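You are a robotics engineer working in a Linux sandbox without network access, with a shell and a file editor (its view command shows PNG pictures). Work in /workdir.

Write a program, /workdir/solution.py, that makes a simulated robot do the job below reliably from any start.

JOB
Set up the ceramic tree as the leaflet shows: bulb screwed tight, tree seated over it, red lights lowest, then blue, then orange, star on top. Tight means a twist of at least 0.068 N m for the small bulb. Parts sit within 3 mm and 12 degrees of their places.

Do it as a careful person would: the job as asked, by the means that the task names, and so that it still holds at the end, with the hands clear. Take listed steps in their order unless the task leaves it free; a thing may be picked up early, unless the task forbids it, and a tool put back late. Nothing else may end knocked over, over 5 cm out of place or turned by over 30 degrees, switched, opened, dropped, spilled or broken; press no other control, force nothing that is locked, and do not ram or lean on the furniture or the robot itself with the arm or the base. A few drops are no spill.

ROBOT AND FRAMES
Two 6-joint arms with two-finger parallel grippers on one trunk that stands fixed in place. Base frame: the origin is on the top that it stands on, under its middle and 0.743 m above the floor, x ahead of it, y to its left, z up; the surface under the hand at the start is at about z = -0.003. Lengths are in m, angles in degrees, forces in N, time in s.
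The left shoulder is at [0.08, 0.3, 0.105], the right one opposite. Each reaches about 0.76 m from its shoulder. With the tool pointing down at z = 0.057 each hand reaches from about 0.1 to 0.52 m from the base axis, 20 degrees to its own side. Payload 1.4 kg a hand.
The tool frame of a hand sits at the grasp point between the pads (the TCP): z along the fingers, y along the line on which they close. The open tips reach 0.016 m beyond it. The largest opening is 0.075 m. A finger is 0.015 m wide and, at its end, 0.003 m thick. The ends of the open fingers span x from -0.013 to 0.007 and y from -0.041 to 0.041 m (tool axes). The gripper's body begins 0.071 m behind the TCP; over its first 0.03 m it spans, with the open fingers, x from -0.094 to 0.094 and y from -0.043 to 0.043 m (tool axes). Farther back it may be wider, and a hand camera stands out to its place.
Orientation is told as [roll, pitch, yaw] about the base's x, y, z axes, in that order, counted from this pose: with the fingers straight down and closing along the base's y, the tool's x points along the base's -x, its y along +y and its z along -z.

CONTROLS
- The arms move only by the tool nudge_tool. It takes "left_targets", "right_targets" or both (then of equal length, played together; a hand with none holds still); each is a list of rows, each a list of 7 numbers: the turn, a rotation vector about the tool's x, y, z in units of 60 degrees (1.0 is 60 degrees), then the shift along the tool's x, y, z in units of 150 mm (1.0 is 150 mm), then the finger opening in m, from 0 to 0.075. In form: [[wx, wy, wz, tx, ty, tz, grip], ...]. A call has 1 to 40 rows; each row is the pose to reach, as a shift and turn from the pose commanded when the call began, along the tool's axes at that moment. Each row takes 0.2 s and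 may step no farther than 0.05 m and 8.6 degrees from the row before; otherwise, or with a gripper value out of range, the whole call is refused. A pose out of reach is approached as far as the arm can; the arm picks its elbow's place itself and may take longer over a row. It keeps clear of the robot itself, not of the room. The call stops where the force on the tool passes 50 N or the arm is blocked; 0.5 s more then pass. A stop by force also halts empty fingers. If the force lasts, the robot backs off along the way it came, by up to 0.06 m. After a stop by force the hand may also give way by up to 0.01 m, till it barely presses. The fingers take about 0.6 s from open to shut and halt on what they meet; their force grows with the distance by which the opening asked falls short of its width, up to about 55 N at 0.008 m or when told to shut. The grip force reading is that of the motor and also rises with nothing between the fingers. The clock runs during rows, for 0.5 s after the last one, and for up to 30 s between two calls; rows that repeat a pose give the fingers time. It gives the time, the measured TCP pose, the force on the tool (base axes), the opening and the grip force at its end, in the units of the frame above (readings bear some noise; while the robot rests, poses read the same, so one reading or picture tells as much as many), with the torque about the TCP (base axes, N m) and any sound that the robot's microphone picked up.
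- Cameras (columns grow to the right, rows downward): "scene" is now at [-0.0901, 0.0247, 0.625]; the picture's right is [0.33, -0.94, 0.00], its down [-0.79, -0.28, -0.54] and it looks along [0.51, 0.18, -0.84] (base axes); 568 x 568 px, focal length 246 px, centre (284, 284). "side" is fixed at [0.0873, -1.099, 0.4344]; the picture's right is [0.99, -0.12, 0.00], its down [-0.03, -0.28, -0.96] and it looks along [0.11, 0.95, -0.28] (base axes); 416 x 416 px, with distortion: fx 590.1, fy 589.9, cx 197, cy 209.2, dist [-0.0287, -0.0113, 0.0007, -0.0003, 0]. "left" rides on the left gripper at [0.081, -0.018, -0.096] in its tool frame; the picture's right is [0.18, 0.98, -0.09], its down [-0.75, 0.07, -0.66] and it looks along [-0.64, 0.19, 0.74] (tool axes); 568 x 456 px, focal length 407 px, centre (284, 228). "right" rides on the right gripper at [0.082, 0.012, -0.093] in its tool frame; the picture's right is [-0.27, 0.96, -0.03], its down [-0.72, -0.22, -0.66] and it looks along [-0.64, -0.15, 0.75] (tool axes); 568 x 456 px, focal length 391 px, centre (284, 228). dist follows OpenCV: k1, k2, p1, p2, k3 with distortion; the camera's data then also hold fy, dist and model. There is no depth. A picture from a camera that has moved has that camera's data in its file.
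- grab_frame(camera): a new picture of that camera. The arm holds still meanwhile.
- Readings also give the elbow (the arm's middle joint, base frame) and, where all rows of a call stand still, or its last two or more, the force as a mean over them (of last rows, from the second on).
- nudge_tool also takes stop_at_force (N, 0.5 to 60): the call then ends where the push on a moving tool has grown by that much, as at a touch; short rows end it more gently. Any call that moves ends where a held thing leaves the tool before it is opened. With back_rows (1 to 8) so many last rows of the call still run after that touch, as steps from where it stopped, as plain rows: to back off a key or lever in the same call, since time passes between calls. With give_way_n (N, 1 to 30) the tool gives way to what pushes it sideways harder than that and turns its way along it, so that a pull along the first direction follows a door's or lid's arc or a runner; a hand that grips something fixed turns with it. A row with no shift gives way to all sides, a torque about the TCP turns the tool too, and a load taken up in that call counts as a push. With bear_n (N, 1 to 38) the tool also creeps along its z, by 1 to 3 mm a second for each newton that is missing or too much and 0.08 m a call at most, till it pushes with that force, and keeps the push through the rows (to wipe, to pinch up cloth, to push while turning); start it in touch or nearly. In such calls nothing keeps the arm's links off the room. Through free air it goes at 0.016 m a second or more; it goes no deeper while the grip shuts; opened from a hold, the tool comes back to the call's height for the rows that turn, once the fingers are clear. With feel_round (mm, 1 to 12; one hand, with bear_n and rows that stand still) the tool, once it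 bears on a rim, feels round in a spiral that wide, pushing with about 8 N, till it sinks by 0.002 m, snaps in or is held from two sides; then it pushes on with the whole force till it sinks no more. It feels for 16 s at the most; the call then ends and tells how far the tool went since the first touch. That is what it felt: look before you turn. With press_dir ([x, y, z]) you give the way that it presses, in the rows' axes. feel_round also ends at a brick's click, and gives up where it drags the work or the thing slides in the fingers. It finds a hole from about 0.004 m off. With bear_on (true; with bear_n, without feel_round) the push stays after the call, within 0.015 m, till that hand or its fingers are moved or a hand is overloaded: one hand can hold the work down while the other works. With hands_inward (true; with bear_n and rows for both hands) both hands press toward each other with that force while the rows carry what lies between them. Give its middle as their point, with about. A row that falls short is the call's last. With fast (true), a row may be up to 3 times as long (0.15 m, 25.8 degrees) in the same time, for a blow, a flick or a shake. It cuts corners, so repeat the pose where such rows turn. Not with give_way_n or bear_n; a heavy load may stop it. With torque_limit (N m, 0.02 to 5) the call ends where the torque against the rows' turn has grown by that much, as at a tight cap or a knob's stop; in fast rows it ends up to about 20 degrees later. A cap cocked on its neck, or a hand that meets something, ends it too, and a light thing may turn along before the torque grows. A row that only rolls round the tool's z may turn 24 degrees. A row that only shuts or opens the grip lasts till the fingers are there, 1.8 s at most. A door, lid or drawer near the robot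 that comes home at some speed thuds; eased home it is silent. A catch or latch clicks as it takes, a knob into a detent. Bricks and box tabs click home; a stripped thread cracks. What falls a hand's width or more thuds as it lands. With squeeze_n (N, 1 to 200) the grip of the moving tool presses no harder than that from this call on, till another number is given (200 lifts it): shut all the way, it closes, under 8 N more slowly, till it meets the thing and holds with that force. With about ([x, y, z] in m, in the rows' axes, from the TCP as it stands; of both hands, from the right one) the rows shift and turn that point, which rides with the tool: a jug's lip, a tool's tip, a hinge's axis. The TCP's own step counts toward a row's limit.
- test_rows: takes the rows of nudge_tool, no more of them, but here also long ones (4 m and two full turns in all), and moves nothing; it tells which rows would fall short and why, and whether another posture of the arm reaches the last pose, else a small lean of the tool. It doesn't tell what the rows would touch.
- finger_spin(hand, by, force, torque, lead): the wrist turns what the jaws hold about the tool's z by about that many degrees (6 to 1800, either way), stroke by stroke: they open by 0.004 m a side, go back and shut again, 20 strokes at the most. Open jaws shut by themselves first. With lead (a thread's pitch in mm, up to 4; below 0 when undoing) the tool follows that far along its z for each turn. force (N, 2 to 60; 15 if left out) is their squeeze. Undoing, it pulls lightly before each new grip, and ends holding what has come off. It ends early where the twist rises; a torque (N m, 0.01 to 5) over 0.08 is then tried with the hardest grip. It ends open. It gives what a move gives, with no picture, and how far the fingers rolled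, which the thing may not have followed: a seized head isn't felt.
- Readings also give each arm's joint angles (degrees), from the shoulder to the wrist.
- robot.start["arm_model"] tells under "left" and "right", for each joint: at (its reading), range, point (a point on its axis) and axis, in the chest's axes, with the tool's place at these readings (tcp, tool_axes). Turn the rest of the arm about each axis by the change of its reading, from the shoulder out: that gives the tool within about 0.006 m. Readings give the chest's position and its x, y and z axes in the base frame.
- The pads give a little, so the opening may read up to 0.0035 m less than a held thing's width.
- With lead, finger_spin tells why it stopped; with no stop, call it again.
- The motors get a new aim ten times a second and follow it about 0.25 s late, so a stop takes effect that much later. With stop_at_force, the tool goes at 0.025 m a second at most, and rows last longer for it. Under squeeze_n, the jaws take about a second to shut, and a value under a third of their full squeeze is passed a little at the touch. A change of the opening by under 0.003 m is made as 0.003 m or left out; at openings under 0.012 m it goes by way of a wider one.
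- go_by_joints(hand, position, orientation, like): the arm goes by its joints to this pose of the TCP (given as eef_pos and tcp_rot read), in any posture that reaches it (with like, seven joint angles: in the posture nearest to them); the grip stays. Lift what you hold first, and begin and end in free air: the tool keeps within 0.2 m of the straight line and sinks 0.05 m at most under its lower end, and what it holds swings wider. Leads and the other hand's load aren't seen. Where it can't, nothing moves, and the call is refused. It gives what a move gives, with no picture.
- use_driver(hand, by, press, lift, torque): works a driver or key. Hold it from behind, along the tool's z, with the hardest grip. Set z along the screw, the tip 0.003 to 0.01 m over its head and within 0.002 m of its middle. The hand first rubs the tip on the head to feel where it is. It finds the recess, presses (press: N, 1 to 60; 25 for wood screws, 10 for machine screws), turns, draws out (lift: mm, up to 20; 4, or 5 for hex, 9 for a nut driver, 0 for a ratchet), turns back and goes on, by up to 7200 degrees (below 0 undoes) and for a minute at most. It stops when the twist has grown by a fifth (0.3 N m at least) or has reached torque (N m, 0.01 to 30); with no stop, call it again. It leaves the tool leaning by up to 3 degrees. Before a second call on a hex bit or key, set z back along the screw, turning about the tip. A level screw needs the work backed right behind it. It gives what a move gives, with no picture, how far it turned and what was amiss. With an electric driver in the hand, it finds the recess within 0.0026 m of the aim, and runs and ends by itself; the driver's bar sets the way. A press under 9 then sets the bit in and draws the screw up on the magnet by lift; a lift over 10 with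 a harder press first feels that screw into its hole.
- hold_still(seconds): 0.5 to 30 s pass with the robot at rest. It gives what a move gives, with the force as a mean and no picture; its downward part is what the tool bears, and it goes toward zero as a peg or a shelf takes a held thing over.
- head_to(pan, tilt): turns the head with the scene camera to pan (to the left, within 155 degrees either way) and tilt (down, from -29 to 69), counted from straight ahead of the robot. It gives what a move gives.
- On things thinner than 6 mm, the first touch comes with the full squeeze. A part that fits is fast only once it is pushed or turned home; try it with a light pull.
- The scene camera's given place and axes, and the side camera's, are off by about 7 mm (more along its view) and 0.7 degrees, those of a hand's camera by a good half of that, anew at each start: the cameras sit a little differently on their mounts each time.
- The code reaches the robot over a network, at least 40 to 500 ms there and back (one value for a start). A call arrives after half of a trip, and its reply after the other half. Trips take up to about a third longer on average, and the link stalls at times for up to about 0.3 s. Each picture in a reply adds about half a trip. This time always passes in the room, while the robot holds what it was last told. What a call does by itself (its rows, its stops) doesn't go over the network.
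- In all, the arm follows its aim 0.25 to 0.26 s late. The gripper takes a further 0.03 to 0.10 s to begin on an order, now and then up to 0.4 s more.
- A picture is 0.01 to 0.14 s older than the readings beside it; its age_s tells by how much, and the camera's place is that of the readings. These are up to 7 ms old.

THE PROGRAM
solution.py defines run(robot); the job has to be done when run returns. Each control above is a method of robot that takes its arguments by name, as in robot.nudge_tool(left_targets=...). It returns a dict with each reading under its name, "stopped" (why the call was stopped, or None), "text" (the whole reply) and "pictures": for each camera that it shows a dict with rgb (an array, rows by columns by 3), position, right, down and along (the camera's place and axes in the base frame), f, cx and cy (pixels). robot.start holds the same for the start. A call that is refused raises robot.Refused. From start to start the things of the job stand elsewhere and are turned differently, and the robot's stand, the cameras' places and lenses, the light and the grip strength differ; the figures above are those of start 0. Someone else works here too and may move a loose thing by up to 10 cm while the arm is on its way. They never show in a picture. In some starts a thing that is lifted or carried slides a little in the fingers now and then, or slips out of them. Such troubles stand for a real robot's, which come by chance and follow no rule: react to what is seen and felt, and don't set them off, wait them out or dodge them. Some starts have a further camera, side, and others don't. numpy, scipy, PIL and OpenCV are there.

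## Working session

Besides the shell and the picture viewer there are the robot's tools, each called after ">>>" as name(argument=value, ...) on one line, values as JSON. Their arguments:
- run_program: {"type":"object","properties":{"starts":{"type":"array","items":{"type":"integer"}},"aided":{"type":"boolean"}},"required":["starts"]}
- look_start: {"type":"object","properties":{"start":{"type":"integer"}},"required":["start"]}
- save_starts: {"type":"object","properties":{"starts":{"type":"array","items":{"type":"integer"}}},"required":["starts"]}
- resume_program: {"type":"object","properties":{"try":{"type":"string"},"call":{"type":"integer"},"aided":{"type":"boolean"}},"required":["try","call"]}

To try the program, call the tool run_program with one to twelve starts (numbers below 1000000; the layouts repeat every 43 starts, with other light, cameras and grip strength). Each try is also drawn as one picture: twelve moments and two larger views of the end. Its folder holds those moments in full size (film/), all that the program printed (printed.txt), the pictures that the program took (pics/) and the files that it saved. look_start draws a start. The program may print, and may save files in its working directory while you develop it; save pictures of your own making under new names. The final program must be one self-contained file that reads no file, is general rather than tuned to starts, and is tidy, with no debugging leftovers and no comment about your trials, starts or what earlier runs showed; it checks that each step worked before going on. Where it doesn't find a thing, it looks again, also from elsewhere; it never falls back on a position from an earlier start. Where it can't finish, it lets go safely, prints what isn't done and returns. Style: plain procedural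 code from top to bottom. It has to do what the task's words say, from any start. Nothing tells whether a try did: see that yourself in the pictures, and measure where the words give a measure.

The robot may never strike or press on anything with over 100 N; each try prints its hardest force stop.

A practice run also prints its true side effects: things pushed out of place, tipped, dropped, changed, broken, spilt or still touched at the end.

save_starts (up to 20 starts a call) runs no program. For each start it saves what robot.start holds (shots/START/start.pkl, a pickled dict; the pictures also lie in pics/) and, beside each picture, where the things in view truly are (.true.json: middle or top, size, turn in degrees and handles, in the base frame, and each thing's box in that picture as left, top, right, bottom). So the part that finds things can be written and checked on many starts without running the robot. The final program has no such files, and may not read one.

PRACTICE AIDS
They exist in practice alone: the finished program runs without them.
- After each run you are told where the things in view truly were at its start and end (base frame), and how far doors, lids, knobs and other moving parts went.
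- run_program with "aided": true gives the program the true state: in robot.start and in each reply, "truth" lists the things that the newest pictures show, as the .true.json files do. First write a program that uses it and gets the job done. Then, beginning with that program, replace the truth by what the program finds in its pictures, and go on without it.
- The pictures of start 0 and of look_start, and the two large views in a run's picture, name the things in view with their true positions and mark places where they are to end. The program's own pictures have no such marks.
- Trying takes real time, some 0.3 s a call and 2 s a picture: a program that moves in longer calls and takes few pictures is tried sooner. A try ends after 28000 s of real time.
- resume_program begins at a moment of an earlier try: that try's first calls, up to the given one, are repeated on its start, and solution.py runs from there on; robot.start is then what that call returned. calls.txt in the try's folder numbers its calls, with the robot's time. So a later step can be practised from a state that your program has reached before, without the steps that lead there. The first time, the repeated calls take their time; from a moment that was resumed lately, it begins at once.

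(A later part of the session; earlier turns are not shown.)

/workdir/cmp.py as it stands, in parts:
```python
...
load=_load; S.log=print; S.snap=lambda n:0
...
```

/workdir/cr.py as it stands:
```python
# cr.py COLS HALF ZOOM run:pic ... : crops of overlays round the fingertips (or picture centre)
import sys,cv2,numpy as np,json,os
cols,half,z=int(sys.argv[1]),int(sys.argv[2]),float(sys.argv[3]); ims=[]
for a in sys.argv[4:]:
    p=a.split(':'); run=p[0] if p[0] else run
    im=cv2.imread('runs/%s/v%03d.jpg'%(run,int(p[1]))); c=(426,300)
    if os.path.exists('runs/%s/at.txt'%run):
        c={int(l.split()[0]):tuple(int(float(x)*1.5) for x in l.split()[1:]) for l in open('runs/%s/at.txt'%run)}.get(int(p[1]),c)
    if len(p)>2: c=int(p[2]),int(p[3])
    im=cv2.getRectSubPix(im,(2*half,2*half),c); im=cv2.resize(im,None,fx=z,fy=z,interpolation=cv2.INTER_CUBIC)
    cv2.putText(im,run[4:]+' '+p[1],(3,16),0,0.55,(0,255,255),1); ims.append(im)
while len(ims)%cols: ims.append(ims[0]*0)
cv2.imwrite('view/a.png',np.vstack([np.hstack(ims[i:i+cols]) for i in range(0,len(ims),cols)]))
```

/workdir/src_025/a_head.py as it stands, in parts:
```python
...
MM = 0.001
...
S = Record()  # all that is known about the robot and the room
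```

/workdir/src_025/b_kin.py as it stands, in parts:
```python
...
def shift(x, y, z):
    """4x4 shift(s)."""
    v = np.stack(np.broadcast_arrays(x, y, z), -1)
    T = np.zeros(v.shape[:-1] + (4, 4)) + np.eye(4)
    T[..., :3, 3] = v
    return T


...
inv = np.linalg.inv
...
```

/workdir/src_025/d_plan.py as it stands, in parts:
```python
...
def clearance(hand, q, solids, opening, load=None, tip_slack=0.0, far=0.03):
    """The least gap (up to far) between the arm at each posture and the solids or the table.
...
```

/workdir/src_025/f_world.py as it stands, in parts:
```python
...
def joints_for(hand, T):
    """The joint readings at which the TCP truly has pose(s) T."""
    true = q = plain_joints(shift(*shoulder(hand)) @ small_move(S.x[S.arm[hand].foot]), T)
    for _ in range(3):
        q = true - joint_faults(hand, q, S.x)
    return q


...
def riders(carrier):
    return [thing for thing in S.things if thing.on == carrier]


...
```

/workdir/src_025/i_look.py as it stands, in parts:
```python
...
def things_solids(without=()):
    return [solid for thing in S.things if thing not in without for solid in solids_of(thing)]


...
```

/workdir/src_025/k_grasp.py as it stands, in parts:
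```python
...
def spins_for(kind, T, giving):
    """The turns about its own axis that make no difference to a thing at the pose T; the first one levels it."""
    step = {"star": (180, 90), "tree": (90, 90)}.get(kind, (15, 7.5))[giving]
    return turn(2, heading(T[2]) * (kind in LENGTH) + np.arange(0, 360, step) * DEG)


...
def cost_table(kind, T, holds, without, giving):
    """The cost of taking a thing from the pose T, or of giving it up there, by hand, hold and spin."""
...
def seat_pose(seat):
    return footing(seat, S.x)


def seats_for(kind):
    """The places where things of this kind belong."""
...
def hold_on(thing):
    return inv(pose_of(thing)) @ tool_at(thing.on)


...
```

```bash
cd /workdir && grep -A14 -m1 TROUBLE runs/025_start14/log.txt | cut -c1-170; cat t17.py; cat dev_rec.py; grep -n "def clearance" -A32 src/h_room.py; sed -n 1,40p src/c_shapes.py
```

```text
370 611s p115 TROUBLE the tree is not seen where it was
370 611s p115 SNAP next
372 616s p115 put aside red [152.0,74.0,38.7] 2.29
377 626s p115 SNAP next
386 647s p118 check_on red 51 0 3
386 647s p118 lost red 51
390 654s p120 found red 76 5.31 [True, True] [146.1,68.0,4.9] tilt 90
390 654s p120 move red 52 left ('red', 2) cost 0.669 lean 10
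393 666s p120 pull [1.1,0.1,1.2,-1.7,0.5,0.0]
403 677s p124 take red 52 miss [-0.2,0.2,-0.1,0.0,0.9,-0.3]
404 679s p124   width 12.5 12.9 force 20.1
414 694s p128   bring red 15 [-0.5,0.1,0.1] slip [-0.4,0.1,0.1,-0.2,1.1,-0.2] [1.5,-1.9,0.8] 
416 696s p129   bring red 8 [-0.4,-0.0,-1.0] slip [-0.4,0.1,0.2,-0.3,1.1,-0.3] [1.1,-1.5,0.3] 
418 698s p130   bring red 1.5 [-0.1,0.1,-0.7] slip [-0.3,0.1,0.1,-0.3,1.1,-0.4] [-0.2,-0.7,1.4] 
423 704s p132 put red [-0.1,0.3,0.7,0.3,0.1,-0.1]
from rp import *
load('runs/023_start21/snap_1147.pkl'); S.log=lambda *a:0
t=[t for t in S.things if t.number==13][0]; tree=the('tree')
print('size',size(),{k:S.x[v] for k,v in S.own_size.items()},'mount',S.x[S.arm['right'].mount]/U6,np.sqrt(S.P.diagonal())[S.arm['right'].mount]/U6)
print([ (x['name'],x['size']) for x in truth_of(21)][:5])
import rp
_n=note
def nt(o):
    _n(o)
    if t.on!='right' and o['right_gripper_width']<0.013: pinch('right',t); print('pinch',point_of(inv(tool_at('right')),spot_on(t,(0,0,21)))/MM,np.sqrt(S.P.diagonal()[t.slot])/U6)
rp.note=nt
for k,hand in walk('023_start21'):
    v=look(hand,t)
    if k<14 or k%12==0:
        s=''
        for th in S.things:
            f=th.fit
            if f is not None and th.sure:
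                pr=inv(doubt_of(20,1.0,middle_of(th))); m=np.linalg.solve(f.told+pr,f.pull); T0=f.pose@inv(small_move(f.move))
                d0=length((T0@middle_of(th))[:3,3]); d1=length((T0@small_move(m)@middle_of(th))[:3,3])
                s+=' %s%d d%.0f %+.1f w%.2f sh%.2f|'%(th.kind[0],th.number,d0/MM,(d1-d0)/MM,f.wide,f.share)
        print(k,'peg in tool',point_of(inv(tool_at(hand)),spot_on(t,(0,0,21)))/MM,point_of(inv(tool_at(hand)),spot_on(t,(0,0,0)))/MM,s)
    if k>60: break


import pickle,time,traceback,os
class Rec:
    def __init__(s,r): s.r=r; s.log=[]; s.start=r.start; s.Refused=r.Refused; s.n=0; s.t=0; s.truth=r.start.get('truth'); s.pics=0
    def put(s,x):
        with open('rec.bin','ab') as f: pickle.dump(x,f)
    def __getattr__(s,n):
        def f(**k):
            s.n+=1
            try: o=getattr(s.r,n)(**k)
            except s.r.Refused as e: s.put((n,k,str(e))); raise
            c=dict(o)
            if c.get('pictures'): c['pictures']={a:{x:(cv2.imencode('.png',np.asarray(y))[1] if x=='rgb' else y) for x,y in p.items()} for a,p in o['pictures'].items()}; s.pics+=1
            s.put((n,k,c)); s.t=o.get('time',s.t) or s.t
            if o.get('truth') and n=='grab_frame': s.truth=o['truth']
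            if o.get('stopped') or n=='finger_spin' or 'out of reach' in o['text'] or 'sound' in o['text'].lower() or 'heard' in o['text'].lower(): _log('!!',n,o.get('stopped'),'|'.join(l for l in o['text'].split('\n') if not l.startswith(('left_','right_','chest','head ','time')))[:400])
            return o
        return f
def _fmt(a):
    if isinstance(a,np.ndarray): return str(np.round(a,1).tolist()).replace(' ','')
    if isinstance(a,float): return '%.3g'%a
    return str(a)
def _log(*a):
    with open('log.txt','a') as f: f.write('%d %.0fs p%d '%(REC.n,REC.t,REC.pics)+' '.join(_fmt(x) for x in a)+'\n')
def _plain(o,seen):
    if isinstance(o,Record):
        if id(o) not in seen: seen[id(o)]=d={'__rec':1}; d.update({k:_plain(v,seen) for k,v in vars(o).items() if k not in ('robot','log','snap','fits','fit','dbg','numbers','reply','shown','drawn','spots','overview') or (k=='log' and o is not S)})
        return seen[id(o)]
    if isinstance(o,dict): return {k:_plain(v,seen) for k,v in o.items()}
    if isinstance(o,(list,tuple)): return type(o)(_plain(v,seen) for v in o)
    return o
def _back(o,seen):
    if isinstance(o,dict) and '__rec' in o:
        if id(o) not in seen: seen[id(o)]=r=Record(); vars(r).update({k:_back(v,seen) for k,v in o.items() if k!='__rec'})
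        return seen[id(o)]
    if isinstance(o,dict): return {k:_back(v,seen) for k,v in o.items()}
    if isinstance(o,(list,tuple)): return type(o)(_back(v,seen) for v in o)
    return o
def _snap(name):
    _log('SNAP',name); d=_plain(S,{})
    for a in d['arm'].values(): a['view']={**a['view'],'rgb':np.zeros(a['view']['rgb'].shape[:2]+(0,)),'log':None}
    pickle.dump(d,open('snap_%04d.pkl'%REC.n,'wb'))
def _load(path):
    vars(S).update(vars(_back(pickle.load(open(path,'rb')),{}))); S.numbers=itertools.count(1000); S.fits=[]; vars(S).setdefault('ghosts',[]); [vars(t).setdefault('missed',[]) for t in S.things]; S.bottles=[b if isinstance(b,Record) else Record(foot=b,radius=.037) for b in S.bottles]
_take=take_picture; _LAST=[]
def _flush():
    if _LAST:
        v,n=_LAST.pop(); k=1.5; im=np.ascontiguousarray((255*(v.rgb[...,::-1]/255)**0.75).astype(np.uint8)); o=cv2.resize(im,None,fx=k,fy=k,interpolation=cv2.INTER_CUBIC)
        for f in getattr(v,'drawn',{}).values():
            if f is not None:
                for u,h in zip((pixels(v,carry(f.pose,f.edges.points))+.5)*k-.5,f.hit): cv2.circle(o,tuple((np.clip(u,-99,2000)*16).astype(int).tolist()),12,(0,255,0) if h else (255,0,255),-1,cv2.LINE_AA,4)
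        if v.camera=='scene':
            for b in S.bottles: cv2.polylines(o,[(pixels(v,carry(inv(v.pose),lathe([(b.radius+.02,z)],b.foot)))*k).astype(np.int32) for z in (0,.23)],True,(0,0,255),1)
            if S.leaflet is not None: cv2.polylines(o,[(pixels(v,carry(inv(v.pose)@S.leaflet,LEAFLET[0].corners))*k).astype(np.int32)],True,(255,255,0))
        if S.at_work and S.at_work[1] in S.things: t=S.at_work[1]; open('at.txt','a').write('%d %d %d\n'%(n,*np.clip(pixels(v,point_of(inv(v.pose),spot_on(t,(0,0,MIDDLE[t.kind]*.6)))),0,568)))
        cv2.putText(o,'%d %s'%(n,v.camera),(3,18),0,0.7,(0,255,255),2); cv2.imwrite('v%03d.jpg'%n,o,[1,88])
    S.fits=[]
def take_picture(camera):
    _flush(); v=_take(camera); v.drawn={}; _LAST.append((v,REC.pics)); return v
_track=track
def track(view,thing,*a,**k):
    r=_track(view,thing,*a,**k); d=getattr(view,'drawn',{}); old=d.get(thing.number)
    if thing.fit is not None and (old is None or thing.fit.share>old.share): d[thing.number]=thing.fit
    return r
def _report():
    for t in S.things:
        T=pose_of(t); _log(' ',t.number,t.kind,spot_on(t,(0,0,{'star':30.8,'bulb':26.6,'tree':93.5,'base':21.5,'board':7.6}.get(t.kind,19.4)))/MM,'tilt %.0f yaw %.0f'%(angle_between(T[:3,2],UP)/DEG,heading(T[:,0] if T[2,2]>.7 else T[:,2])/DEG))
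_run=run; _begin=begin; RESUME=None; STEPS_MAX=999
def run(robot):
    global REC,begin,get_ready
    REC=Rec(robot); S.fits=[]; S.log=_log; S.snap=_snap; t0=time.time(); open('log.txt','w').close(); REC.put(robot.start)
    if RESUME:
        def off(p): _load(p); return sum(np.abs(told_pose(h,S.arm[h].joints)[:3,3]-robot.start[h+'_eef_pos']).sum() for h in SIDE)
        path=min(RESUME,key=off)
        def begin(r): _load(path); S.robot=r; REC.n=int(path[-8:-4]); S.reply=r.start
        def snap(name,left=[STEPS_MAX]):
            _snap(name); left[0]-=1
            if left[0]<0: raise SystemError('enough')
        S.snap=snap
        def get_ready(): pass
    try: _run(REC)
    except Exception: _log(traceback.format_exc()); print(traceback.format_exc()[-300:])
    _flush(); _report(); _log('size %.3f table %.1f real %.0f cpu %.0f'%(size(),table_height()/MM,time.time()-t0,time.process_time()))
U6=np.array([MM]*3+[DEG]*3)

# ---------------------------------------------------------------- shapes
# Each thing is a set of convex parts, in mm from its foot. The set's true size is measured as one factor.

def lathe(profile, at=(0, 0, 0), count=32):
    a = np.arange(count) * 2 * np.pi / count
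    return np.concatenate([np.c_[r * np.cos(a), r * np.sin(a), np.full(count, z)] for r, z in profile]) + at


def oblong(half_x, half_y, z, count=1):
    t, one = np.linspace(-1, 1, count, endpoint=False), np.ones(count)
    return np.c_[half_x * np.r_[t, one, -t, -one], half_y * np.r_[-one, t, one, -t], np.full(4 * count, z)]


def part(corners, colour, weight=1.0, reverse=0.0, solid=True):
    """weight: how much its edges count; reverse: how much they count with any other kind of contrast."""
    corners = np.asarray(corners, float) * MM
    middle = (corners.min(0) + corners.max(0)) / 2
    planes = np.unique(ConvexHull(corners).equations.round(7), axis=0) if solid else None
    return Record(corners=corners, colour=colour, weight=weight, reverse=reverse, planes=planes,
                           middle=middle, radius=length(corners - middle).max())


def round_about(radius, z, first):
    return [(radius * np.cos(a), radius * np.sin(a), z) for a in (first + 90 * np.arange(4)) * DEG]


LIGHTS = ("red", "blue", "orange")
ORDER = ("bulb", "tree") + LIGHTS + ("star",)
CUPS = {"red": round_about(71.3, 19.7, 45), "blue": round_about(57.4, 64.7, 0), "orange": round_about(42.3, 109.9, 45)}
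BRANCHES = [(0, 50, 66, 33), (45, 94, 53, 22), (90, 136, 38, 14), (134, 163, 24, 10)]  # two heights, two radii
BOARD = np.array([87.9, 94.9, 15.2])  # half its width and depth, and its height
HOLES = [((i - 1.5) * 41.9, (j - 1.5) * 41.9, BOARD[2]) for i in range(4) for j in range(3)]
STAR_HOLE, BULB_HOLE = (21, 73, BOARD[2]), (-63, 73, BOARD[2])
STEM = [(1.1, 0), (1.95, 0.9), (2.35, 2.2), (2.35, 11.3)]
HEAD = [(5.7, 11.3), (6.2, 17), (6.2, 22), (5.7, 27), (4.5, 32), (2.85, 36), (1.2, 38.8)]
THREAD = [(1.6, 0), (5.95, 4.2), (5.95, 14.6)]
GLASS = [(6, 14.6), (10.9, 28), (11.1, 33), (10.1, 39), (8.45, 45), (5.95, 50), (3.85, 53.3)]
MIDDLE = {"tree": 90, "base": 20, "board": 8, "star": 38.5, "bulb": 32, **dict.fromkeys(LIGHTS, 22)}
GIRTH = {"tree": 10.4, "star": 5.8, "bulb": 11.1, **dict.fromkeys(LIGHTS, 6.2)}  # half its width where it is held
```

```bash
cd /workdir && grep -n "def clearance" -A32 src/d_plan.py; grep -n "def solids_of" -A25 src/*.py | head -50; cat > t19.py <<'E'
from rp import *
load('runs/025_start14/snap_0370.pkl'); S.log=lambda *a:0
t=riders('left')[0]; place=seats_for('red')[2]
costs = cost_table('red', seat_pose(place), hold_on(t)[None], [t], True)[0, 0]
spin = spins_for('red', seat_pose(place), True)[costs.argmin()]
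print(costs.min(), hold_on(t)[:3,3]/MM)
for H in (hold_on(t),inv(t.anchor)):
  l=np.arange(0,9)
  q=joints_for('left',shift(0,0,l*MM)@seat_pose(place)@spin@H)
  for ts in (0.007,0): print(clearance('left',q,things_solids([t]),S.arm['left'].opening,tip_slack=ts,far=0.01)/MM)
E
python t19.py
```

```text
90:def clearance(hand, q, solids, opening, load=None, tip_slack=0.0, far=0.03):
91-    """The least gap (up to far) between the arm at each posture and the solids or the table.
92-
93-    tip_slack is added to the gap between the fingertips and the table."""
94-    centres, radii = robot_balls(hand, np.atleast_2d(q), opening, load)
95-    count = len(centres)
96-    p, r = centres.reshape(-1, 3), np.tile(radii, count)
97-    gap = p[:, 2] - table_height() - r
98-    gap = np.minimum(gap + np.where((r < 0.004) & (gap > 0), tip_slack, 0), far)
99-    for solid in solids:
100-        middle, reach = solid[1], solid[2] + far
101-        near = np.flatnonzero(np.abs(p[:, 2] - middle[2]) < reach + r)
102-        near = near[((p[near] - middle) ** 2).sum(1) < (reach + r[near]) ** 2]
103-        if len(near):
104-            gap[near] = np.minimum(gap[near], distance_to(solid, p[near]) - r[near])
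105-    own = len(ARM_BALLS[1]) + len(ARM_BALLS[2]) + len(ARM_BALLS[3])
106-    upper_arm = centres[:, :1] + (centres[:, 1:2] - centres[:, :1]) * np.arange(-2, 3)[:, None]
107-    trunk = np.concatenate([upper_arm, np.broadcast_to(shoulder(hand) - UP * 0.065, (count, 1, 3))], 1)
108-    between = (length(centres[:, own:, None] - trunk[:, None]) - ([0.057] + [0.052] * 5)).min(2) - radii[own:]
109-    return np.minimum(gap.reshape(count, -1).min(1), between.min(1))
110-
111-
112-def parked(hand):
113-    return np.array([25 * SIDE[hand], -40, 100, 50, 0, 0]) * DEG
114-
115-
116-def robot_solids(hand, postures):
117-    """The parts of the robot that this arm has to keep clear of, with the other arm in these postures."""
118-    other = OTHER[hand]
119-    solids = [cone(-0.02 * UP, 0.125, 0.064, 0.058), rod((0.012, 0, 0.07), (-0.14, 0, 0.62), 0.042),
120-              rod((-0.11, 0, 0.62), (-0.11, 0, 0.66), 0.09), cone(shoulder(other) * (1, 1, 0), 0.1, 0.046, 0.05)]
121-    solids += [box(shift(0.06, shoulder(side)[1], 0), (0.045, 0.109, 0.033)) for side in SIDE]
122-    for q in postures:
src/i_look.py:4:def solids_of(thing):
src/i_look.py-5-    T, s = pose_of(thing), size() * MM
src/i_look.py-6-    if thing.kind == "board":
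src/i_look.py-7-        return [box(T @ shift(0, 0, BOARD[2] * s / 2), BOARD * (s, s, s / 2))]
src/i_look.py-8-    if thing.kind == "base":
src/i_look.py-9-        return [cone(spot_on(thing, (0, 0, z)), height * s, r0 * s, r1 * s)
src/i_look.py-10-                for z, height, r0, r1 in [(0, 14, 62, 60), (14, 16, 53, 46), (30, 13, 11, 11)]
src/i_look.py-11-                ] + [box(T @ shift(0, 0, 34 * s), (22 * s, 22 * s, 5 * s))]
src/i_look.py-12-    if thing.kind == "tree":
src/i_look.py-13-        cups = [cone(spot_on(thing, (x, y, z - 12)), 12 * s, 8 * s, 8 * s) for x, y, z in sum(CUPS.values(), [])]
src/i_look.py-14-        return cups + [cone(spot_on(thing, (0, 0, z0)), (z1 - z0) * s, r0 * s, r1 * s)
src/i_look.py-15-                       for z0, z1, r0, r1 in BRANCHES + [(163, 187, 10.4, 10.4)]]
src/i_look.py-16-    if thing.kind == "star":
src/i_look.py-17-        return [box(T @ shift(0, 0, 40.5 * s), (22 * s, 6 * s, 21 * s)), rod(T[:3, 3], spot_on(thing, (0, 0, 20)), 5 * s)]
src/i_look.py-18-    rods = [(6, 20, 6.8), (29, 36, 11.1), (40, 47, 6.8)] if thing.kind == "bulb" else [(2, 36, 2.6), (15, 27, 6.2)]
src/i_look.py-19-    return [rod(spot_on(thing, (0, 0, z0)), spot_on(thing, (0, 0, z1)), r * s) for z0, z1, r in rods]
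src/i_look.py-20-
src/i_look.py-21-
src/i_look.py-22-def things_solids(without=()):
src/i_look.py-23-    return [solid for thing in S.things if thing not in without for solid in solids_of(thing)]
src/i_look.py-24-
src/i_look.py-25-
src/i_look.py-26-def room_solids(hand, postures=()):
src/i_look.py-27-    """The rest of the robot, the leaflet, the wall behind it and the other things on the table, made a bit bigger.
src/i_look.py-28-
src/i_look.py-29-    Unless its postures are given, the other arm counts as parked if it isn't busy."""
0.29614447240880726 [ 0.44 -0.44 41.12]
[6.74 7.17 7.61 8.04 8.3  8.26 8.27 7.96 7.73]
[6.74 7.17 7.61 8.04 8.3  8.26 8.27 7.96 7.73]
[2.21 2.65 3.08 3.52 3.95 4.38 4.82 5.25 5.69]
[2.21 2.65 3.08 3.52 3.95 4.38 4.82 5.25 5.69]
```

```bash
cd /workdir && cat src/f_world.py
```

```text
# ---------------------------------------------------------------- what is where
# One Kalman filter holds the faults of the arms and cameras, the table's height, the size of the set
# and the pose of each thing. Every outline that is found in a picture improves all of them.

LANDMARKS = ("base", "tree", "board")
AWAY = shift(-5, 0, 0)
DRIFT = np.array([0.12, 0.1, 0.1, 0.15, 0.15, 0.2]) * DEG  # joint faults that change with the posture


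def new_unknowns(spread, mean=0.0):
    slot = len(S.x) + np.arange(len(spread))
    S.x = np.r_[S.x, np.zeros(len(spread)) + mean]
    S.P = np.pad(S.P, (0, len(spread)))
    S.P[slot, slot] = np.square(spread)
    return slot


def with_changes():
    """The unknowns, followed by copies with each one changed a little."""
    return S.x + 1e-6 * np.eye(len(S.x) + 1, len(S.x), -1)


def pose_slopes(poses):
    """How a pose, worked out for with_changes(), moves in its own frame with each unknown."""
    return move_size(inv(poses[0]) @ poses[1:]).T / 1e-6


def learn(slopes, told, pull):
    """Takes in a measurement, given as its information matrix and that times its miss."""
    gain = S.P @ slopes.T @ inv(np.eye(len(told)) + told @ slopes @ S.P @ slopes.T)
    S.x = S.x + gain @ pull
    S.P = S.P - gain @ told @ slopes @ S.P
    S.P = (S.P + S.P.T) / 2


def assume_zero(values, spread):
    """Takes in that some values, worked out for with_changes(), are about zero."""
    told = np.eye(values.shape[1]) / np.square(spread)
    learn((values[1:] - values[0]).T / 1e-6, told, -told @ values[0])


def table_height(x=None):
    return (S.x if x is None else x)[..., 0]


def size(x=None):
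    return (S.x if x is None else x)[..., 1]


def joint_faults(hand, q, x):
    """How far the joints truly are from their readings q."""
    arm, load = S.arm[hand], joint_loads(q, S.arm[hand].weight)
    return (x[..., arm.offset] + x[..., arm.drift] + x[..., arm.gain] * q + x[..., arm.sag] * load
            + x[..., arm.hang] * np.tanh(load / 0.1) + x[..., arm.play] * arm.last_way)


def links(hand, q, x=None):
    """The true frames of the links and the TCP at joint readings q."""
    x = S.x if x is None else x
    return plain_links(shift(*shoulder(hand)) @ small_move(x[..., S.arm[hand].foot]), q + joint_faults(hand, q, x))


def tool_at(hand, q=None, x=None):
    return links(hand, S.arm[hand].joints if q is None else q, x)[-1]


def joints_for(hand, T):
    """The joint readings at which the TCP truly has pose(s) T."""
    true = q = plain_joints(shift(*shoulder(hand)) @ small_move(S.x[S.arm[hand].foot]), T)
    for _ in range(3):
        q = true - joint_faults(hand, q, S.x)
    return q


def joint_room(hand, q):
    """How far the arm is from a joint's end, from having its wrist over the shoulder, and from being stretched.

    The more an arm's readings are off, the sooner they become unreliable as it stretches."""
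    fore, pitch = q[..., 1] + q[..., 2], q[..., 1] + q[..., 2] + q[..., 3]
    out = 0.02 + 0.264 * np.sin(q[..., 1]) - 0.06 * np.cos(fore) + 0.245 * np.sin(fore) + 0.074 * np.sin(pitch)
    x, y = S.x[S.arm[hand].foot[:2]]
    stretched = np.clip(13 + 2.3 * np.abs(x * np.cos(q[..., 0]) + y * np.sin(q[..., 0])) / MM, 28, 56) * DEG
    room = np.minimum(np.minimum(q - LOWEST, HIGHEST - q).min(-1), q[..., 2] - stretched)
    return np.nan_to_num(np.minimum(np.minimum(room, pitch - 20 * DEG), 4 * (out - 0.06)), nan=-1.0)


def mount_of(hand, x=None):
    """The hand camera's pose in the tool's frame."""
    return S.arm[hand].bracket @ small_move((S.x if x is None else x)[..., S.arm[hand].mount])


def camera_at(camera, x=None):
    if camera in SIDE:
        return tool_at(camera, x=x) @ mount_of(camera, x)
    return S.head @ small_move((S.x if x is None else x)[..., S.head_fault])


def footing(thing, x):
    """A thing, or a seat for one, rides on the table (None), on a hand, or on another thing."""
    if thing.on is None:
        return shift(0, 0, table_height(x)) @ thing.anchor
    if thing.on in SIDE:
        return tool_at(thing.on, x=x) @ thing.anchor
    return pose_of(thing.on, x) @ scaled(thing.anchor, size(x))


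def pose_of(thing, x=None):
    x = S.x if x is None else x
    return footing(thing, x) @ small_move(x[..., thing.slot])


def tie(slot, poses):
    """Makes six unknowns stand for the doubt about a pose that was worked out for with_changes()."""
    slopes = pose_slopes(poses)
    S.x[slot] = 0
    S.P[slot] = slopes @ S.P
    S.P[:, slot] = S.P @ slopes.T


def ride_on(thing, carrier):
    """Gives a thing another carrier, leaving it where it is."""
    x = with_changes()
    poses = pose_of(thing, x)
    thing.on, thing.anchor = carrier, np.eye(4)
    thing.anchor = scaled(inv(footing(thing, S.x)) @ poses[0], 1 / size() if carrier in S.things else 1)
    tie(thing.slot, inv(footing(thing, x)) @ poses)


def spot_on(thing, point):
    """Where a point of a thing's shape (in mm) is."""
    return point_of(pose_of(thing), np.asarray(point) * MM * size())


def set_pose(thing, on, anchor, doubt):
    thing.on, thing.anchor = on, anchor
    S.x[thing.slot] = S.P[thing.slot] = S.P[:, thing.slot] = 0
    unsettle(thing, doubt)


def unsettle(thing, doubt):
    S.P[np.ix_(thing.slot, thing.slot)] += doubt


def free_slot():
    slot = S.spare_slots.pop() if S.spare_slots else new_unknowns(np.zeros(6))
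    S.x[slot] = S.P[slot] = S.P[:, slot] = 0
    return slot


def new_thing(kind, on, anchor, doubt):
    thing = Record(kind=kind, slot=free_slot(), tries=0, failed=[], missed=[], misses=0, sure=True, checked=True)
    thing.number = next(S.numbers)  # DEV
    set_pose(thing, on, anchor, doubt)
    S.things.append(thing)
    return thing


def forget(thing):
    """The base, board and tree are only put far away, with all that is on them, till they are found again."""
    if thing.kind in LANDMARKS:
        set_pose(thing, None, AWAY @ turn(2, heading(pose_of(thing)[:, 0])), 0.0)
    else:
        S.things.remove(thing)
        S.spare_slots.append(thing.slot)


def is_away(thing):
    return length(pose_of(thing)[:3, 3]) > 2


def riders(carrier):
    return [thing for thing in S.things if thing.on == carrier]


def all_of(*kinds):
    return [thing for thing in S.things if thing.kind in kinds]


def the(kind):
    if not all_of(kind):
        raise Trouble("the %s was not found" % kind)
    return all_of(kind)[0]


def told_tool_pose(reply, hand):
    T = shift(*reply[hand + "_eef_pos"])
    T[:3, :3] = Rotation.from_euler("xyz", reply[hand + "_tcp_rot"], degrees=True).as_matrix() * (-1, 1, -1)
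    return T


def told_camera_pose(picture):
    T = shift(*picture["position"])
    T[:3, :3] = Rotation.from_matrix(np.array([picture[axis] for axis in ("right", "down", "along")]).T).as_matrix()
    return T


def begin_arm(hand, start):
    T = told_tool_pose(start, hand)
    S.arm[hand] = arm = Record(
        aim=T, joints=plain_joints(shift(*shoulder(hand)), T), last_way=np.zeros(6),
        usual_lag=np.ones((2, 6)), lag=np.ones((2, 6)), weight=0.0, busy=[],
        grip=0.075, opening=start[hand + "_gripper_width"], view=make_view(start["pictures"][hand]),
        bracket=inv(T) @ told_camera_pose(start["pictures"][hand]),
        offset=new_unknowns(np.array([1, 1, 1.5, 2, 1.5, 1.5]) * DEG),
        drift=new_unknowns(DRIFT), gain=new_unknowns(np.full(6, 0.004)),
        sag=new_unknowns(np.array([0, 0.06, 0.12, 0.3, 0.4, 0]) * DEG, np.array([0, 0.03, 0.06, 0.38, 0.35, 0]) * DEG),
        hang=new_unknowns(np.full(6, 0.15 * DEG), 0.12 * DEG),
        play=new_unknowns(np.full(6, 0.08 * DEG), -np.array([0.1, 0.04, 0.02, 0.03, 0.04, 0.13]) * DEG),
        foot=new_unknowns([12 * MM, 8 * MM, 6 * MM, 0.4 * DEG, 0.8 * DEG, 0.7 * DEG], [0, 0, 0, 0, -0.8 * DEG, 0]),
        mount=new_unknowns([3 * MM, 3 * MM, 6 * MM, 0.3 * DEG, 0.3 * DEG, 0.3 * DEG]))
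    for swing in (0, -50 * DEG * SIDE[hand]):
        q = np.array([swing, 25 * DEG, 90 * DEG, 65 * DEG, 0, 0])
        told = plain_links(shift(*shoulder(hand)), q)[-1]
        assume_zero((tool_at(hand, q, with_changes()) - told)[:, :3, 3], 6 * MM)


def begin(robot):
    S.robot, S.random = robot, np.random.default_rng(0)
    S.numbers = itertools.count()  # DEV
    S.x, S.P, S.arm, S.things, S.spare_slots = np.zeros(0), np.zeros((0, 0)), {}, [], []
    S.leaflet, S.bottles, S.lost_at, S.ghosts, S.at_work = None, [], [], [], None
    S.surveyed = S.tight = S.inspected = False
    new_unknowns([5 * MM, 0.045], [-5 * MM, 1])  # the table's height and the set's size
    bulb, star, light = new_unknowns([0.015] * 3, 1)
    S.own_size = {"bulb": bulb, "star": star, **dict.fromkeys(LIGHTS, light)}
    S.head_fault = new_unknowns([5 * MM, 5 * MM, 10 * MM, 0.5 * DEG, 0.5 * DEG, 0.5 * DEG])
    S.head = told_camera_pose(robot.start["pictures"]["scene"])
    for hand in SIDE:
        begin_arm(hand, robot.start)
    for kind in LANDMARKS:
        new_thing(kind, None, AWAY, 0.0)


def note_joints(hand, reply):
    arm = S.arm[hand]
    q = (np.delete(reply[hand + "_joint angles"], 2) - (0, 0, 0, 0, 90, 0)) * DEG
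    q[[0, 4, 5]] *= -SIDE[hand]
    poses = plain_links(shift(*shoulder(hand)), q + 1e-6 * np.eye(7, 6, -1))[-1]
    noise = np.repeat([0.1 * MM, 0.05 * DEG], 3)
    J, miss = pose_slopes(poses) / noise[:, None], move_size(inv(poses[0]) @ told_tool_pose(reply, hand)) / noise
    q += np.linalg.solve(J.T @ J + np.eye(6) / (0.035 * DEG) ** 2, J.T @ miss)
    moved = q - arm.joints
    kept = np.exp(-np.abs(moved).max() / (25 * DEG) - 0.1 * np.tanh(np.abs(moved) / (0.5 * DEG)) - 0.01)
    S.x[arm.drift] *= kept
    S.P[arm.drift] *= kept[:, None]
    S.P[:, arm.drift] *= kept
    S.P[arm.drift, arm.drift] += (1 - kept ** 2) * DRIFT ** 2
    arm.last_way = np.clip(arm.last_way + np.where(np.abs(moved) > 0.06 * DEG, moved, 0) / (0.2 * DEG), -1, 1)
    arm.joints, arm.width = q, reply[hand + "_gripper_width"]
    arm.opening = max([arm.width] + [width_of(thing.kind, inv(thing.anchor)) for thing in riders(hand)])


# ---------------------------------------------------------------- looking

def middle_of(thing):
    return shift(0, 0, MIDDLE[thing.kind] * MM)


def take_picture(camera):
    picture = S.robot.grab_frame(camera=camera)["pictures"][camera]
    view = make_view(picture)
    if camera not in SIDE:
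        S.head = told_camera_pose(picture)
    view.camera, view.pose, view.slot, view.robot = camera, camera_at(camera), None, robot_parts(camera)
    return view


def keep_view(view):
    """Puts the camera's pose into the filter, so that the view stays of use when the camera has moved on."""
    view.pose, view.slot = camera_at(view.camera), free_slot()
    tie(view.slot, camera_at(view.camera, with_changes()))
    return view


def robot_parts(camera):
    """The robot's own shapes, each with its pose in the camera's frame and a margin."""
    shapes, back = [], inv(camera_at(camera))
    for hand in SIDE:
        frames = links(hand, S.arm[hand].joints)
        shapes.append((hand_shape(S.arm[hand].opening), back @ frames[6], (1.2 if hand == camera else 4) * MM))
        if hand != camera:
            shapes += [(parts, back @ frames[k], 0) for k, parts in ARM_SHAPES.items()]
            shapes.append((wrapped(camera_balls(hand)), back @ frames[6], 0))
    return shapes


def as_seen(view, pose, x=None):
    """A pose in the camera's frame, in the shapes' own scale."""
    x = S.x if x is None else x
    camera = camera_at(view.camera, x) if view.slot is None else view.pose @ small_move(x[..., view.slot])
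    return scaled(inv(camera) @ pose, 1 / size(x))


def hiders(view, thing=None):
    """All that may hide a thing in a picture, for outline()."""
    others = [(parts, np.diag([1 / size()] * 3 + [1]) @ T, margin) for parts, T, margin in view.robot]
    for other in S.things:
        if other is not thing:
            holder = thing is not None and other is thing.on or other.kind == "board"
            others.append((SHAPES[other.kind], as_seen(view, pose_of(other)), (-0.3 if holder else 1) * MM))
    return others


def covered(view, shapes):
    """The pixels that these shapes (as from hiders) cover."""
    mask = np.zeros(view.rgb.shape[:2], np.uint8)
    for parts, T, _ in shapes:
        for piece in parts:
            corners = carry(T, piece.corners)
            if (corners[:, 2] > 0.01).sum() > 2:
                uv = np.clip(pixels(view, corners[corners[:, 2] > 0.01]), -3000, 3000)
                cv2.fillConvexPoly(mask, cv2.convexHull(uv.round().astype(np.int32)), 1)
    return mask


def learn_from_fit(slopes, fit, floor):
    """floor: the part of the doubt that no number of edge points removes."""
    trust = inv(np.eye(6) + fit.told @ floor)
    learn(slopes, trust @ fit.told, trust @ fit.pull)


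def match(view, thing, extra):
    """Fits a thing near where it is believed to be; extra is doubt on top of what the filter has."""
    middle, big = (as_seen(view, pose_of(thing)) @ middle_of(thing))[:3, 3], thing.kind in LANDMARKS
    if is_away(thing) or middle[2] < (0.02 if big else 0.04) or not (big or in_picture(view, pixels(view, middle), 0)):
        return None
    x = with_changes()
    poses = as_seen(view, pose_of(thing, x), x)
    if thing.kind in S.own_size:
        poses = scaled(poses, 1 / x[:, S.own_size[thing.kind]])
    slopes = pose_slopes(poses)
    slack = doubt_of(0.15, 0.12 if big else 1, middle_of(thing))
    depth = (0.002 if big else 0.02) * middle @ poses[0, :3, :3]  # how large a glossy thing looks changes with the light
    slack[:3, :3] += np.outer(depth, depth)
    fit = fit_shape(view, SHAPES[thing.kind], poses[0], slopes @ S.P @ slopes.T + extra + slack, hiders(view, thing))
    if fit is None or fit.edges.weight.sum() < (40 if big else 14):
        return None
    fit.slopes, fit.slack, fit.extra = slopes, slack, extra
    fit.worth = fit.share - (0.55 if big else 0.68) - (fit.surprise > 30)
    return fit


def track(view, thing, extras=(0.0,)):
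    """True if the picture shows the thing about where it was believed to be; None if it could not show it.

    Each further extra doubt is taken up only if the picture then fits clearly better."""
    thing.fit = fit = match(view, thing, extras[0])
    if fit is None:
        return None
    handicap = 0.1 + 3 / fit.edges.weight.sum()
    for extra in extras[1:]:
        wider = match(view, thing, extra) if fit.worth < 0.3 - handicap else None
        if wider is not None and wider.worth > max(fit.worth + handicap, handicap - 0.1):
            thing.fit = fit = wider
    S.fits.append((thing.kind, fit))  # DEV
    if fit.worth > 0:
        unsettle(thing, fit.extra)
        learn_from_fit(fit.slopes, fit, fit.slack)
    return bool(fit.worth > 0)


def find_fingers(hand):
    """Measures how the hand's camera sits, from the fingers in its picture."""
    view = take_picture(hand)
    poses = inv(mount_of(hand, with_changes()))
    slopes = pose_slopes(poses)
    fit = fit_shape(view, hand_shape(S.arm[hand].opening), poses[0], slopes @ S.P @ slopes.T + doubt_of(0.2, 0.05))
    if fit is None or fit.share < 0.7:
        return False
    learn_from_fit(slopes, fit, doubt_of(0.25, 0.15))
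    return True
```

```bash
cd /workdir && cat rp.py; for s in 14 17 10; do echo == $s; grep -E "move |bring \w+ 15 " runs/025_start$s/log.txt | awk '/move/{m=$5" "$7" "$NF} /bring/{print m, $1,$3,$9}' ; done
```

```text
# replay a recorded try through the current code (replies in order, whatever was asked)
from cmp import *
def raw(d):
    if os.path.exists(f'runs/{d}/rec.pkl'): return pickle.load(open(f'runs/{d}/rec.pkl','rb'))
    f=open(f'runs/{d}/rec.bin','rb'); L=[]
    try:
        while 1: L.append(pickle.load(f))
    except (EOFError,pickle.UnpicklingError): return L[0],L[1:]
def records(d):
    st,L=raw(d)
    for n,k,o in L:
        if isinstance(o,dict):
            for p in (o.get('pictures') or {}).values(): p['rgb']=cv2.imdecode(p['rgb'],1)
    return st,L
def pics(d): return [next(iter(o['pictures'].values())) for n,k,o in records(d)[1] if isinstance(o,dict) and o.get('pictures')]
def gam(p): return np.ascontiguousarray((255*(p['rgb'][...,::-1]/255)**0.75).astype(np.uint8))
class Done(Exception): pass
class Replay:
    class Refused(Exception): pass
    def __init__(s,d,skip=0): s.start,s.L=records(d); s.i=skip
    def __getattr__(s,n):
        def f(**k):
            if s.i>=len(s.L): raise Done()
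            if n!='grab_frame' and s.L[s.i][0]=='grab_frame': return s.last
            while n=='grab_frame' and s.L[s.i][0]!=n:
                s.last=note(s.L[s.i][2]); s.i+=1
                if s.i>=len(s.L): raise Done()
            o=s.L[s.i][2]; s.i+=1
            if isinstance(o,str): raise s.Refused(o)
            if n!='grab_frame': s.last=o
            return o
        return f
def walk(d,skip=0):
    """yields the hand before each picture, with the joints noted"""
    R=Replay(d,skip); S.robot=R; k=0
    while R.i<len(R.L):
        n,a,o=R.L[R.i]
        if n=='grab_frame':
            k+=1; i=R.i; yield k,a['camera']; R.i=i+1
        else:
            R.i+=1
            if isinstance(o,dict) and 'left_eef_pos' in o: note(o)
== 14
red left 10 327 p100 [1.4,-0.9,-0.3,-0.7,-1.0,-0.1]
red left 10 360 p112 [2.5,0.9,-4.7,-1.3,-0.6,0.4]
red left 10 414 p128 [-0.4,0.1,0.1,-0.2,1.1,-0.2]
red left 60 445 p140 [-3.5,0.3,0.2,0.4,-0.3,-0.3]
red right -60 518 p167 [4.8,-3.0,-0.7,0.2,-0.4,1.8]
red right -60 523 p169 [4.8,-3.0,-0.7,0.3,-0.5,1.9]
red right -60 526 p171 [4.8,-3.0,-0.7,0.3,-0.5,1.9]
blue left 0 572 p187 [-0.3,-0.5,0.4,-0.3,0.2,-0.0]
blue right -70 610 p199 [4.6,0.5,0.2,0.4,0.9,0.1]
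blue right -70 613 p200 [4.6,0.5,0.2,0.5,0.9,0.0]
blue right 70 651 p212 [0.4,0.3,0.8,1.2,-0.7,0.4]
blue left 60 719 p235 [3.4,0.9,0.4,1.1,1.6,-0.4]
orange left -30 766 p253 [0.4,-1.2,0.5,-0.7,0.8,-0.7]
orange right -30 816 p275 [0.3,0.4,0.0,0.0,-0.2,-0.2]
orange right -30 821 p277 [0.3,0.4,0.0,-0.0,-0.3,-0.2]
orange right -30 824 p279 [0.4,0.4,0.0,-0.1,-0.4,-0.3]
orange right 70 863 p295 [4.2,0.3,0.5,0.8,0.8,0.8]
orange left 60 931 p318 [0.2,0.2,0.7,0.6,-0.3,-0.5]
star left -50 969 p334 [-0.6,-0.7,-3.9,-1.1,0.9,1.6]
== 17
red left 10 1314 p208 [0.9,-0.3,0.0,-0.4,-0.1,-0.6]
red left -40 1352 p224 [-0.2,0.0,0.2,0.1,-0.7,-0.1]
red right -40 1399 p244 [0.4,0.1,0.7,0.2,-0.1,0.3]
red left 20 1440 p260 [-0.7,0.2,-0.1,0.4,0.8,0.2]
red left -60 1541 p295 [0.7,-0.5,0.1,-0.3,0.6,0.8]
blue left 0 1579 p311 [1.2,-0.7,-0.2,-0.2,-1.1,-0.0]
blue left 0 1611 p323 [0.2,-0.2,0.2,-0.2,-0.3,0.0]
blue left 0 1641 p335 [-0.5,-0.1,0.0,-0.1,-1.3,-0.1]
blue left 60 1700 p358 [-0.1,0.0,0.4,0.9,0.0,-0.3]
orange left -10 1733 p370 [-0.4,-1.2,0.3,-1.2,0.9,0.2]
orange right -40 1770 p386 [0.8,-1.2,0.2,-0.5,-0.7,0.1]
orange left -40 1814 p406 [-1.0,-0.2,0.3,-1.3,0.7,-0.4]
orange left 60 1886 p433 [-1.0,-0.4,0.2,-0.1,-0.9,0.9]
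star left -50 1928 p449 [-0.2,-1.2,-0.6,-0.5,1.0,0.7]
== 10
red left 10 312 p89 [0.5,-0.3,0.2,0.1,0.2,-0.1]
red left -40 351 p105 [0.3,-1.2,0.5,1.7,-1.1,-0.1]
red right -60 399 p125 [5.8,0.2,0.6,0.2,0.7,0.7]
red left 50 465 p152 [1.0,-2.1,2.5,-2.6,0.0,2.0]
blue left 0 504 p165 [0.1,-0.6,0.2,0.6,0.8,-0.1]
blue left 0 540 p177 [0.0,0.0,0.2,-0.5,0.1,0.1]
blue left 10 570 p189 [0.4,-0.2,0.1,-0.6,-0.5,-0.1]
blue right 50 602 p201 [-0.3,1.4,1.8,5.1,-0.2,0.2]
orange left -10 640 p214 [-0.5,0.3,-0.0,-0.3,1.0,-0.1]
orange left -30 679 p230 [0.2,0.0,-0.2,-0.0,-0.5,-0.2]
orange left -30 725 p252 [-0.3,-0.6,0.1,-0.3,0.6,-0.5]
orange right -70 808 p285 [0.1,-1.1,0.1,-0.3,-0.4,-0.9]
blue right 50 845 p301 [-2.1,0.3,-0.2,0.0,1.8,-3.0]
star left -40 885 p317 [0.0,0.3,-0.1,-0.6,-0.3,-0.9]
```

```bash
cd /workdir && grep -E " p(25[5-9]|26[0-9]) " runs/025_start17/log.txt | cut -c1-170; python cr.py 3 70 3 025_start17:258 :259 :260 :261 :262 :264; cat src/i_look.py | sed -n 40,135p; ls -t view | head -2
```

```text
1427 2189s p256 take red 50 miss [0.1,0.3,-0.8,0.2,0.5,-0.1]
1428 2192s p256   width 12.2 12.5 force 21
1440 2214s p260   bring red 15 [-0.4,0.8,-0.8] slip [-0.7,0.2,-0.1,0.4,0.8,0.2] [0.1,-0.3,1.0] 
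1442 2216s p261   bring red 8 [4.3,1.6,6.6] slip [-4.6,-3.0,-7.0,-3.4,4.6,0.4] [-0.3,0.5,1.1] 
1445 2219s p262   bring red 8 [0.3,-0.3,0.7] slip [-4.4,-3.0,-7.4,-3.2,4.2,0.4] [0.1,0.0,0.7] 
1449 2224s p263   bring red 1.5 [-1.8,-0.8,-2.3] slip [-4.4,-3.0,-7.7,-3.1,4.0,0.6] [-0.5,1.5,2.1] 
1453 2229s p264   bring red 1.5 [-3.6,-1.7,-2.2] slip [-4.3,-3.0,-7.9,-3.1,3.9,0.8] [-0.3,-0.2,3.9] 
1457 2234s p265   bring red 1.5 [-3.7,-1.8,-2.1] slip [-4.3,-3.0,-8.1,-3.0,3.7,1.0] [-0.6,-0.3,3.2] 
1462 2241s p267 TROUBLE the red is not seen where it was
1462 2241s p267 SNAP next
1465 2249s p267 pull [-1.3,-0.3,0.8,-0.9,-0.7,-1.8]
def all_solids(hand, postures=()):
    return room_solids(hand, postures) + things_solids(riders(hand))


def balls_of(kind, T):
    """Balls round a thing that has the pose T."""
    along = {"tree": [(25, 25), (65, 55), (110, 48), (150, 20)], "star": [(3, 3), (14, 6), (38.5, 23)],
             "bulb": [(6.5, 6.6), (15, 7), (31, 11.1), (44, 9)]}.get(kind, [(2.4, 2.4), (17, 6.5), (25, 6), (34, 4.5)])
    balls = [(0, 0, z, r) for z, r in along]
    if kind == "tree":
        balls += [(*at, 14) for at in lathe([(62, 14)], count=16)] + [(*at, 14) for at in lathe([(36, 14)], count=8)]
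    balls = np.array(balls) * MM * size()
    return np.c_[carry(T, balls[:, :3]), balls[:, 3]]


def load_of(hand):
    for thing in riders(hand):
        return balls_of(thing.kind, inv(tool_at(hand)) @ pose_of(thing))


def travel(hand, goal):
    """Takes the arm to a posture, round whatever is in the way; the other arm, if it is idle, goes aside first."""
    arm = S.arm[hand]
    if not joint_room(hand, goal) > -2 * DEG:
        raise Trouble("the %s hand can't reach" % hand)
    if not S.arm[OTHER[hand]].busy and not is_parked(OTHER[hand]):
        arm.busy = [arm.joints]
        try:
            park(OTHER[hand])
        finally:
            arm.busy = []
    solids = all_solids(hand, [S.arm[OTHER[hand]].joints])
    way = find_way(hand, arm.joints, goal, solids, max(arm.opening, arm.grip), load_of(hand))
    if not follow(hand, way[1:], pace=0.4 if arm.weight else 0.6 if riders(hand) else 0.9, still=2):
        raise Trouble("the %s arm was stopped on its way" % hand)
    if not arm.weight and (np.abs(pull_of(hand)) > 3.5 * friction(hand, arm.joints)).any():
        S.log("pull", pull_of(hand) / DEG)  # DEV
        reset_aim(hand)


def is_parked(hand):
    return np.abs(S.arm[hand].joints - parked(hand)).max() < 5 * DEG


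def park(hand):
    if not is_parked(hand):
        travel(hand, parked(hand))


def set_grip(hand, opening, **options):
    S.arm[hand].grip = opening
    return note(S.robot.nudge_tool(**{hand + "_targets": [[0, 0, 0, 0, 0, 0, opening]]}, **options))


def in_sight(hand, tools, points, opening, solids):
    """For each pose of the tool, which of the points its camera would see."""
    view, cameras = S.arm[hand].view, tools @ mount_of(hand)
    local = carry(inv(cameras), points)
    uv = pixels(view, local)
    fingers = cv2.dilate(covered(view, [(hand_shape(opening), inv(mount_of(hand)), 0)]), disc(3))
    seen = in_picture(view, uv, 12) & (local[..., 2] > 0.06) & (sample(fingers, np.clip(uv, -9, 999)) == 0)
    i, j = np.nonzero(seen)
    line = points[j, None] + (cameras[i, :3, 3] - points[j])[:, None] * np.geomspace(0.04, 0.8, 9)[:, None]
    for solid in solids:
        near = length(np.cross(unit(line[:, -1] - line[:, 0]), solid[1] - line[:, 0])) < solid[2]
        hidden = distance_to(solid, line[near].reshape(-1, 3)).reshape(-1, 9).min(1, initial=1) < 0
        seen[i[near][hidden], j[near][hidden]] = False
    return seen


def screens(hand, target):
    """The solids that may come between a hand's camera and a thing."""
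    other, solids = S.arm[OTHER[hand]], things_solids([target] + riders(hand))
    if other.busy:
        solids += [rod(at, at, r) for at, r in zip(*robot_balls(OTHER[hand], other.busy[-1], other.opening))]
    return solids


def facing(ahead):
    """Turns that take the z axis to these directions."""
    return turn(2, heading(ahead)) @ turn(1, np.arccos(unit(ahead)[..., 2]))


def vantage(hand, points, distances, earlier=(), target=None, steep=(40, 85), gap=0.03):
    """The posture that shows the points best, and its worth.

    earlier lists views as (camera's place, which points it showed); a new direction is worth more than an old one."""
    arm, count, draw = S.arm[hand], 4000, S.random.uniform
    wanted = 0.3 ** sum((shown for _, shown in earlier), np.zeros(len(points)))
    aims = points[S.random.choice(len(points), (count, 2), p=wanted / wanted.sum())].mean(1)
    ahead = (turn(2, draw(0, 2 * np.pi, count)) @ turn(1, draw(*steep, count) * DEG))[:, :3, 0]
    in_camera = facing(rays(arm.view, np.c_[draw(200, 370, count), draw(90, 230, count)]))
    cameras = (shift(*(aims - ahead * draw(*distances, (count, 1))).T) @ facing(ahead)
               @ turn(2, draw(0, 2 * np.pi, count)) @ inv(in_camera))
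    q = joints_for(hand, cameras @ inv(mount_of(hand)))
    q = q[joint_room(hand, q) > 6 * DEG][:600]
a.png
b.png
```

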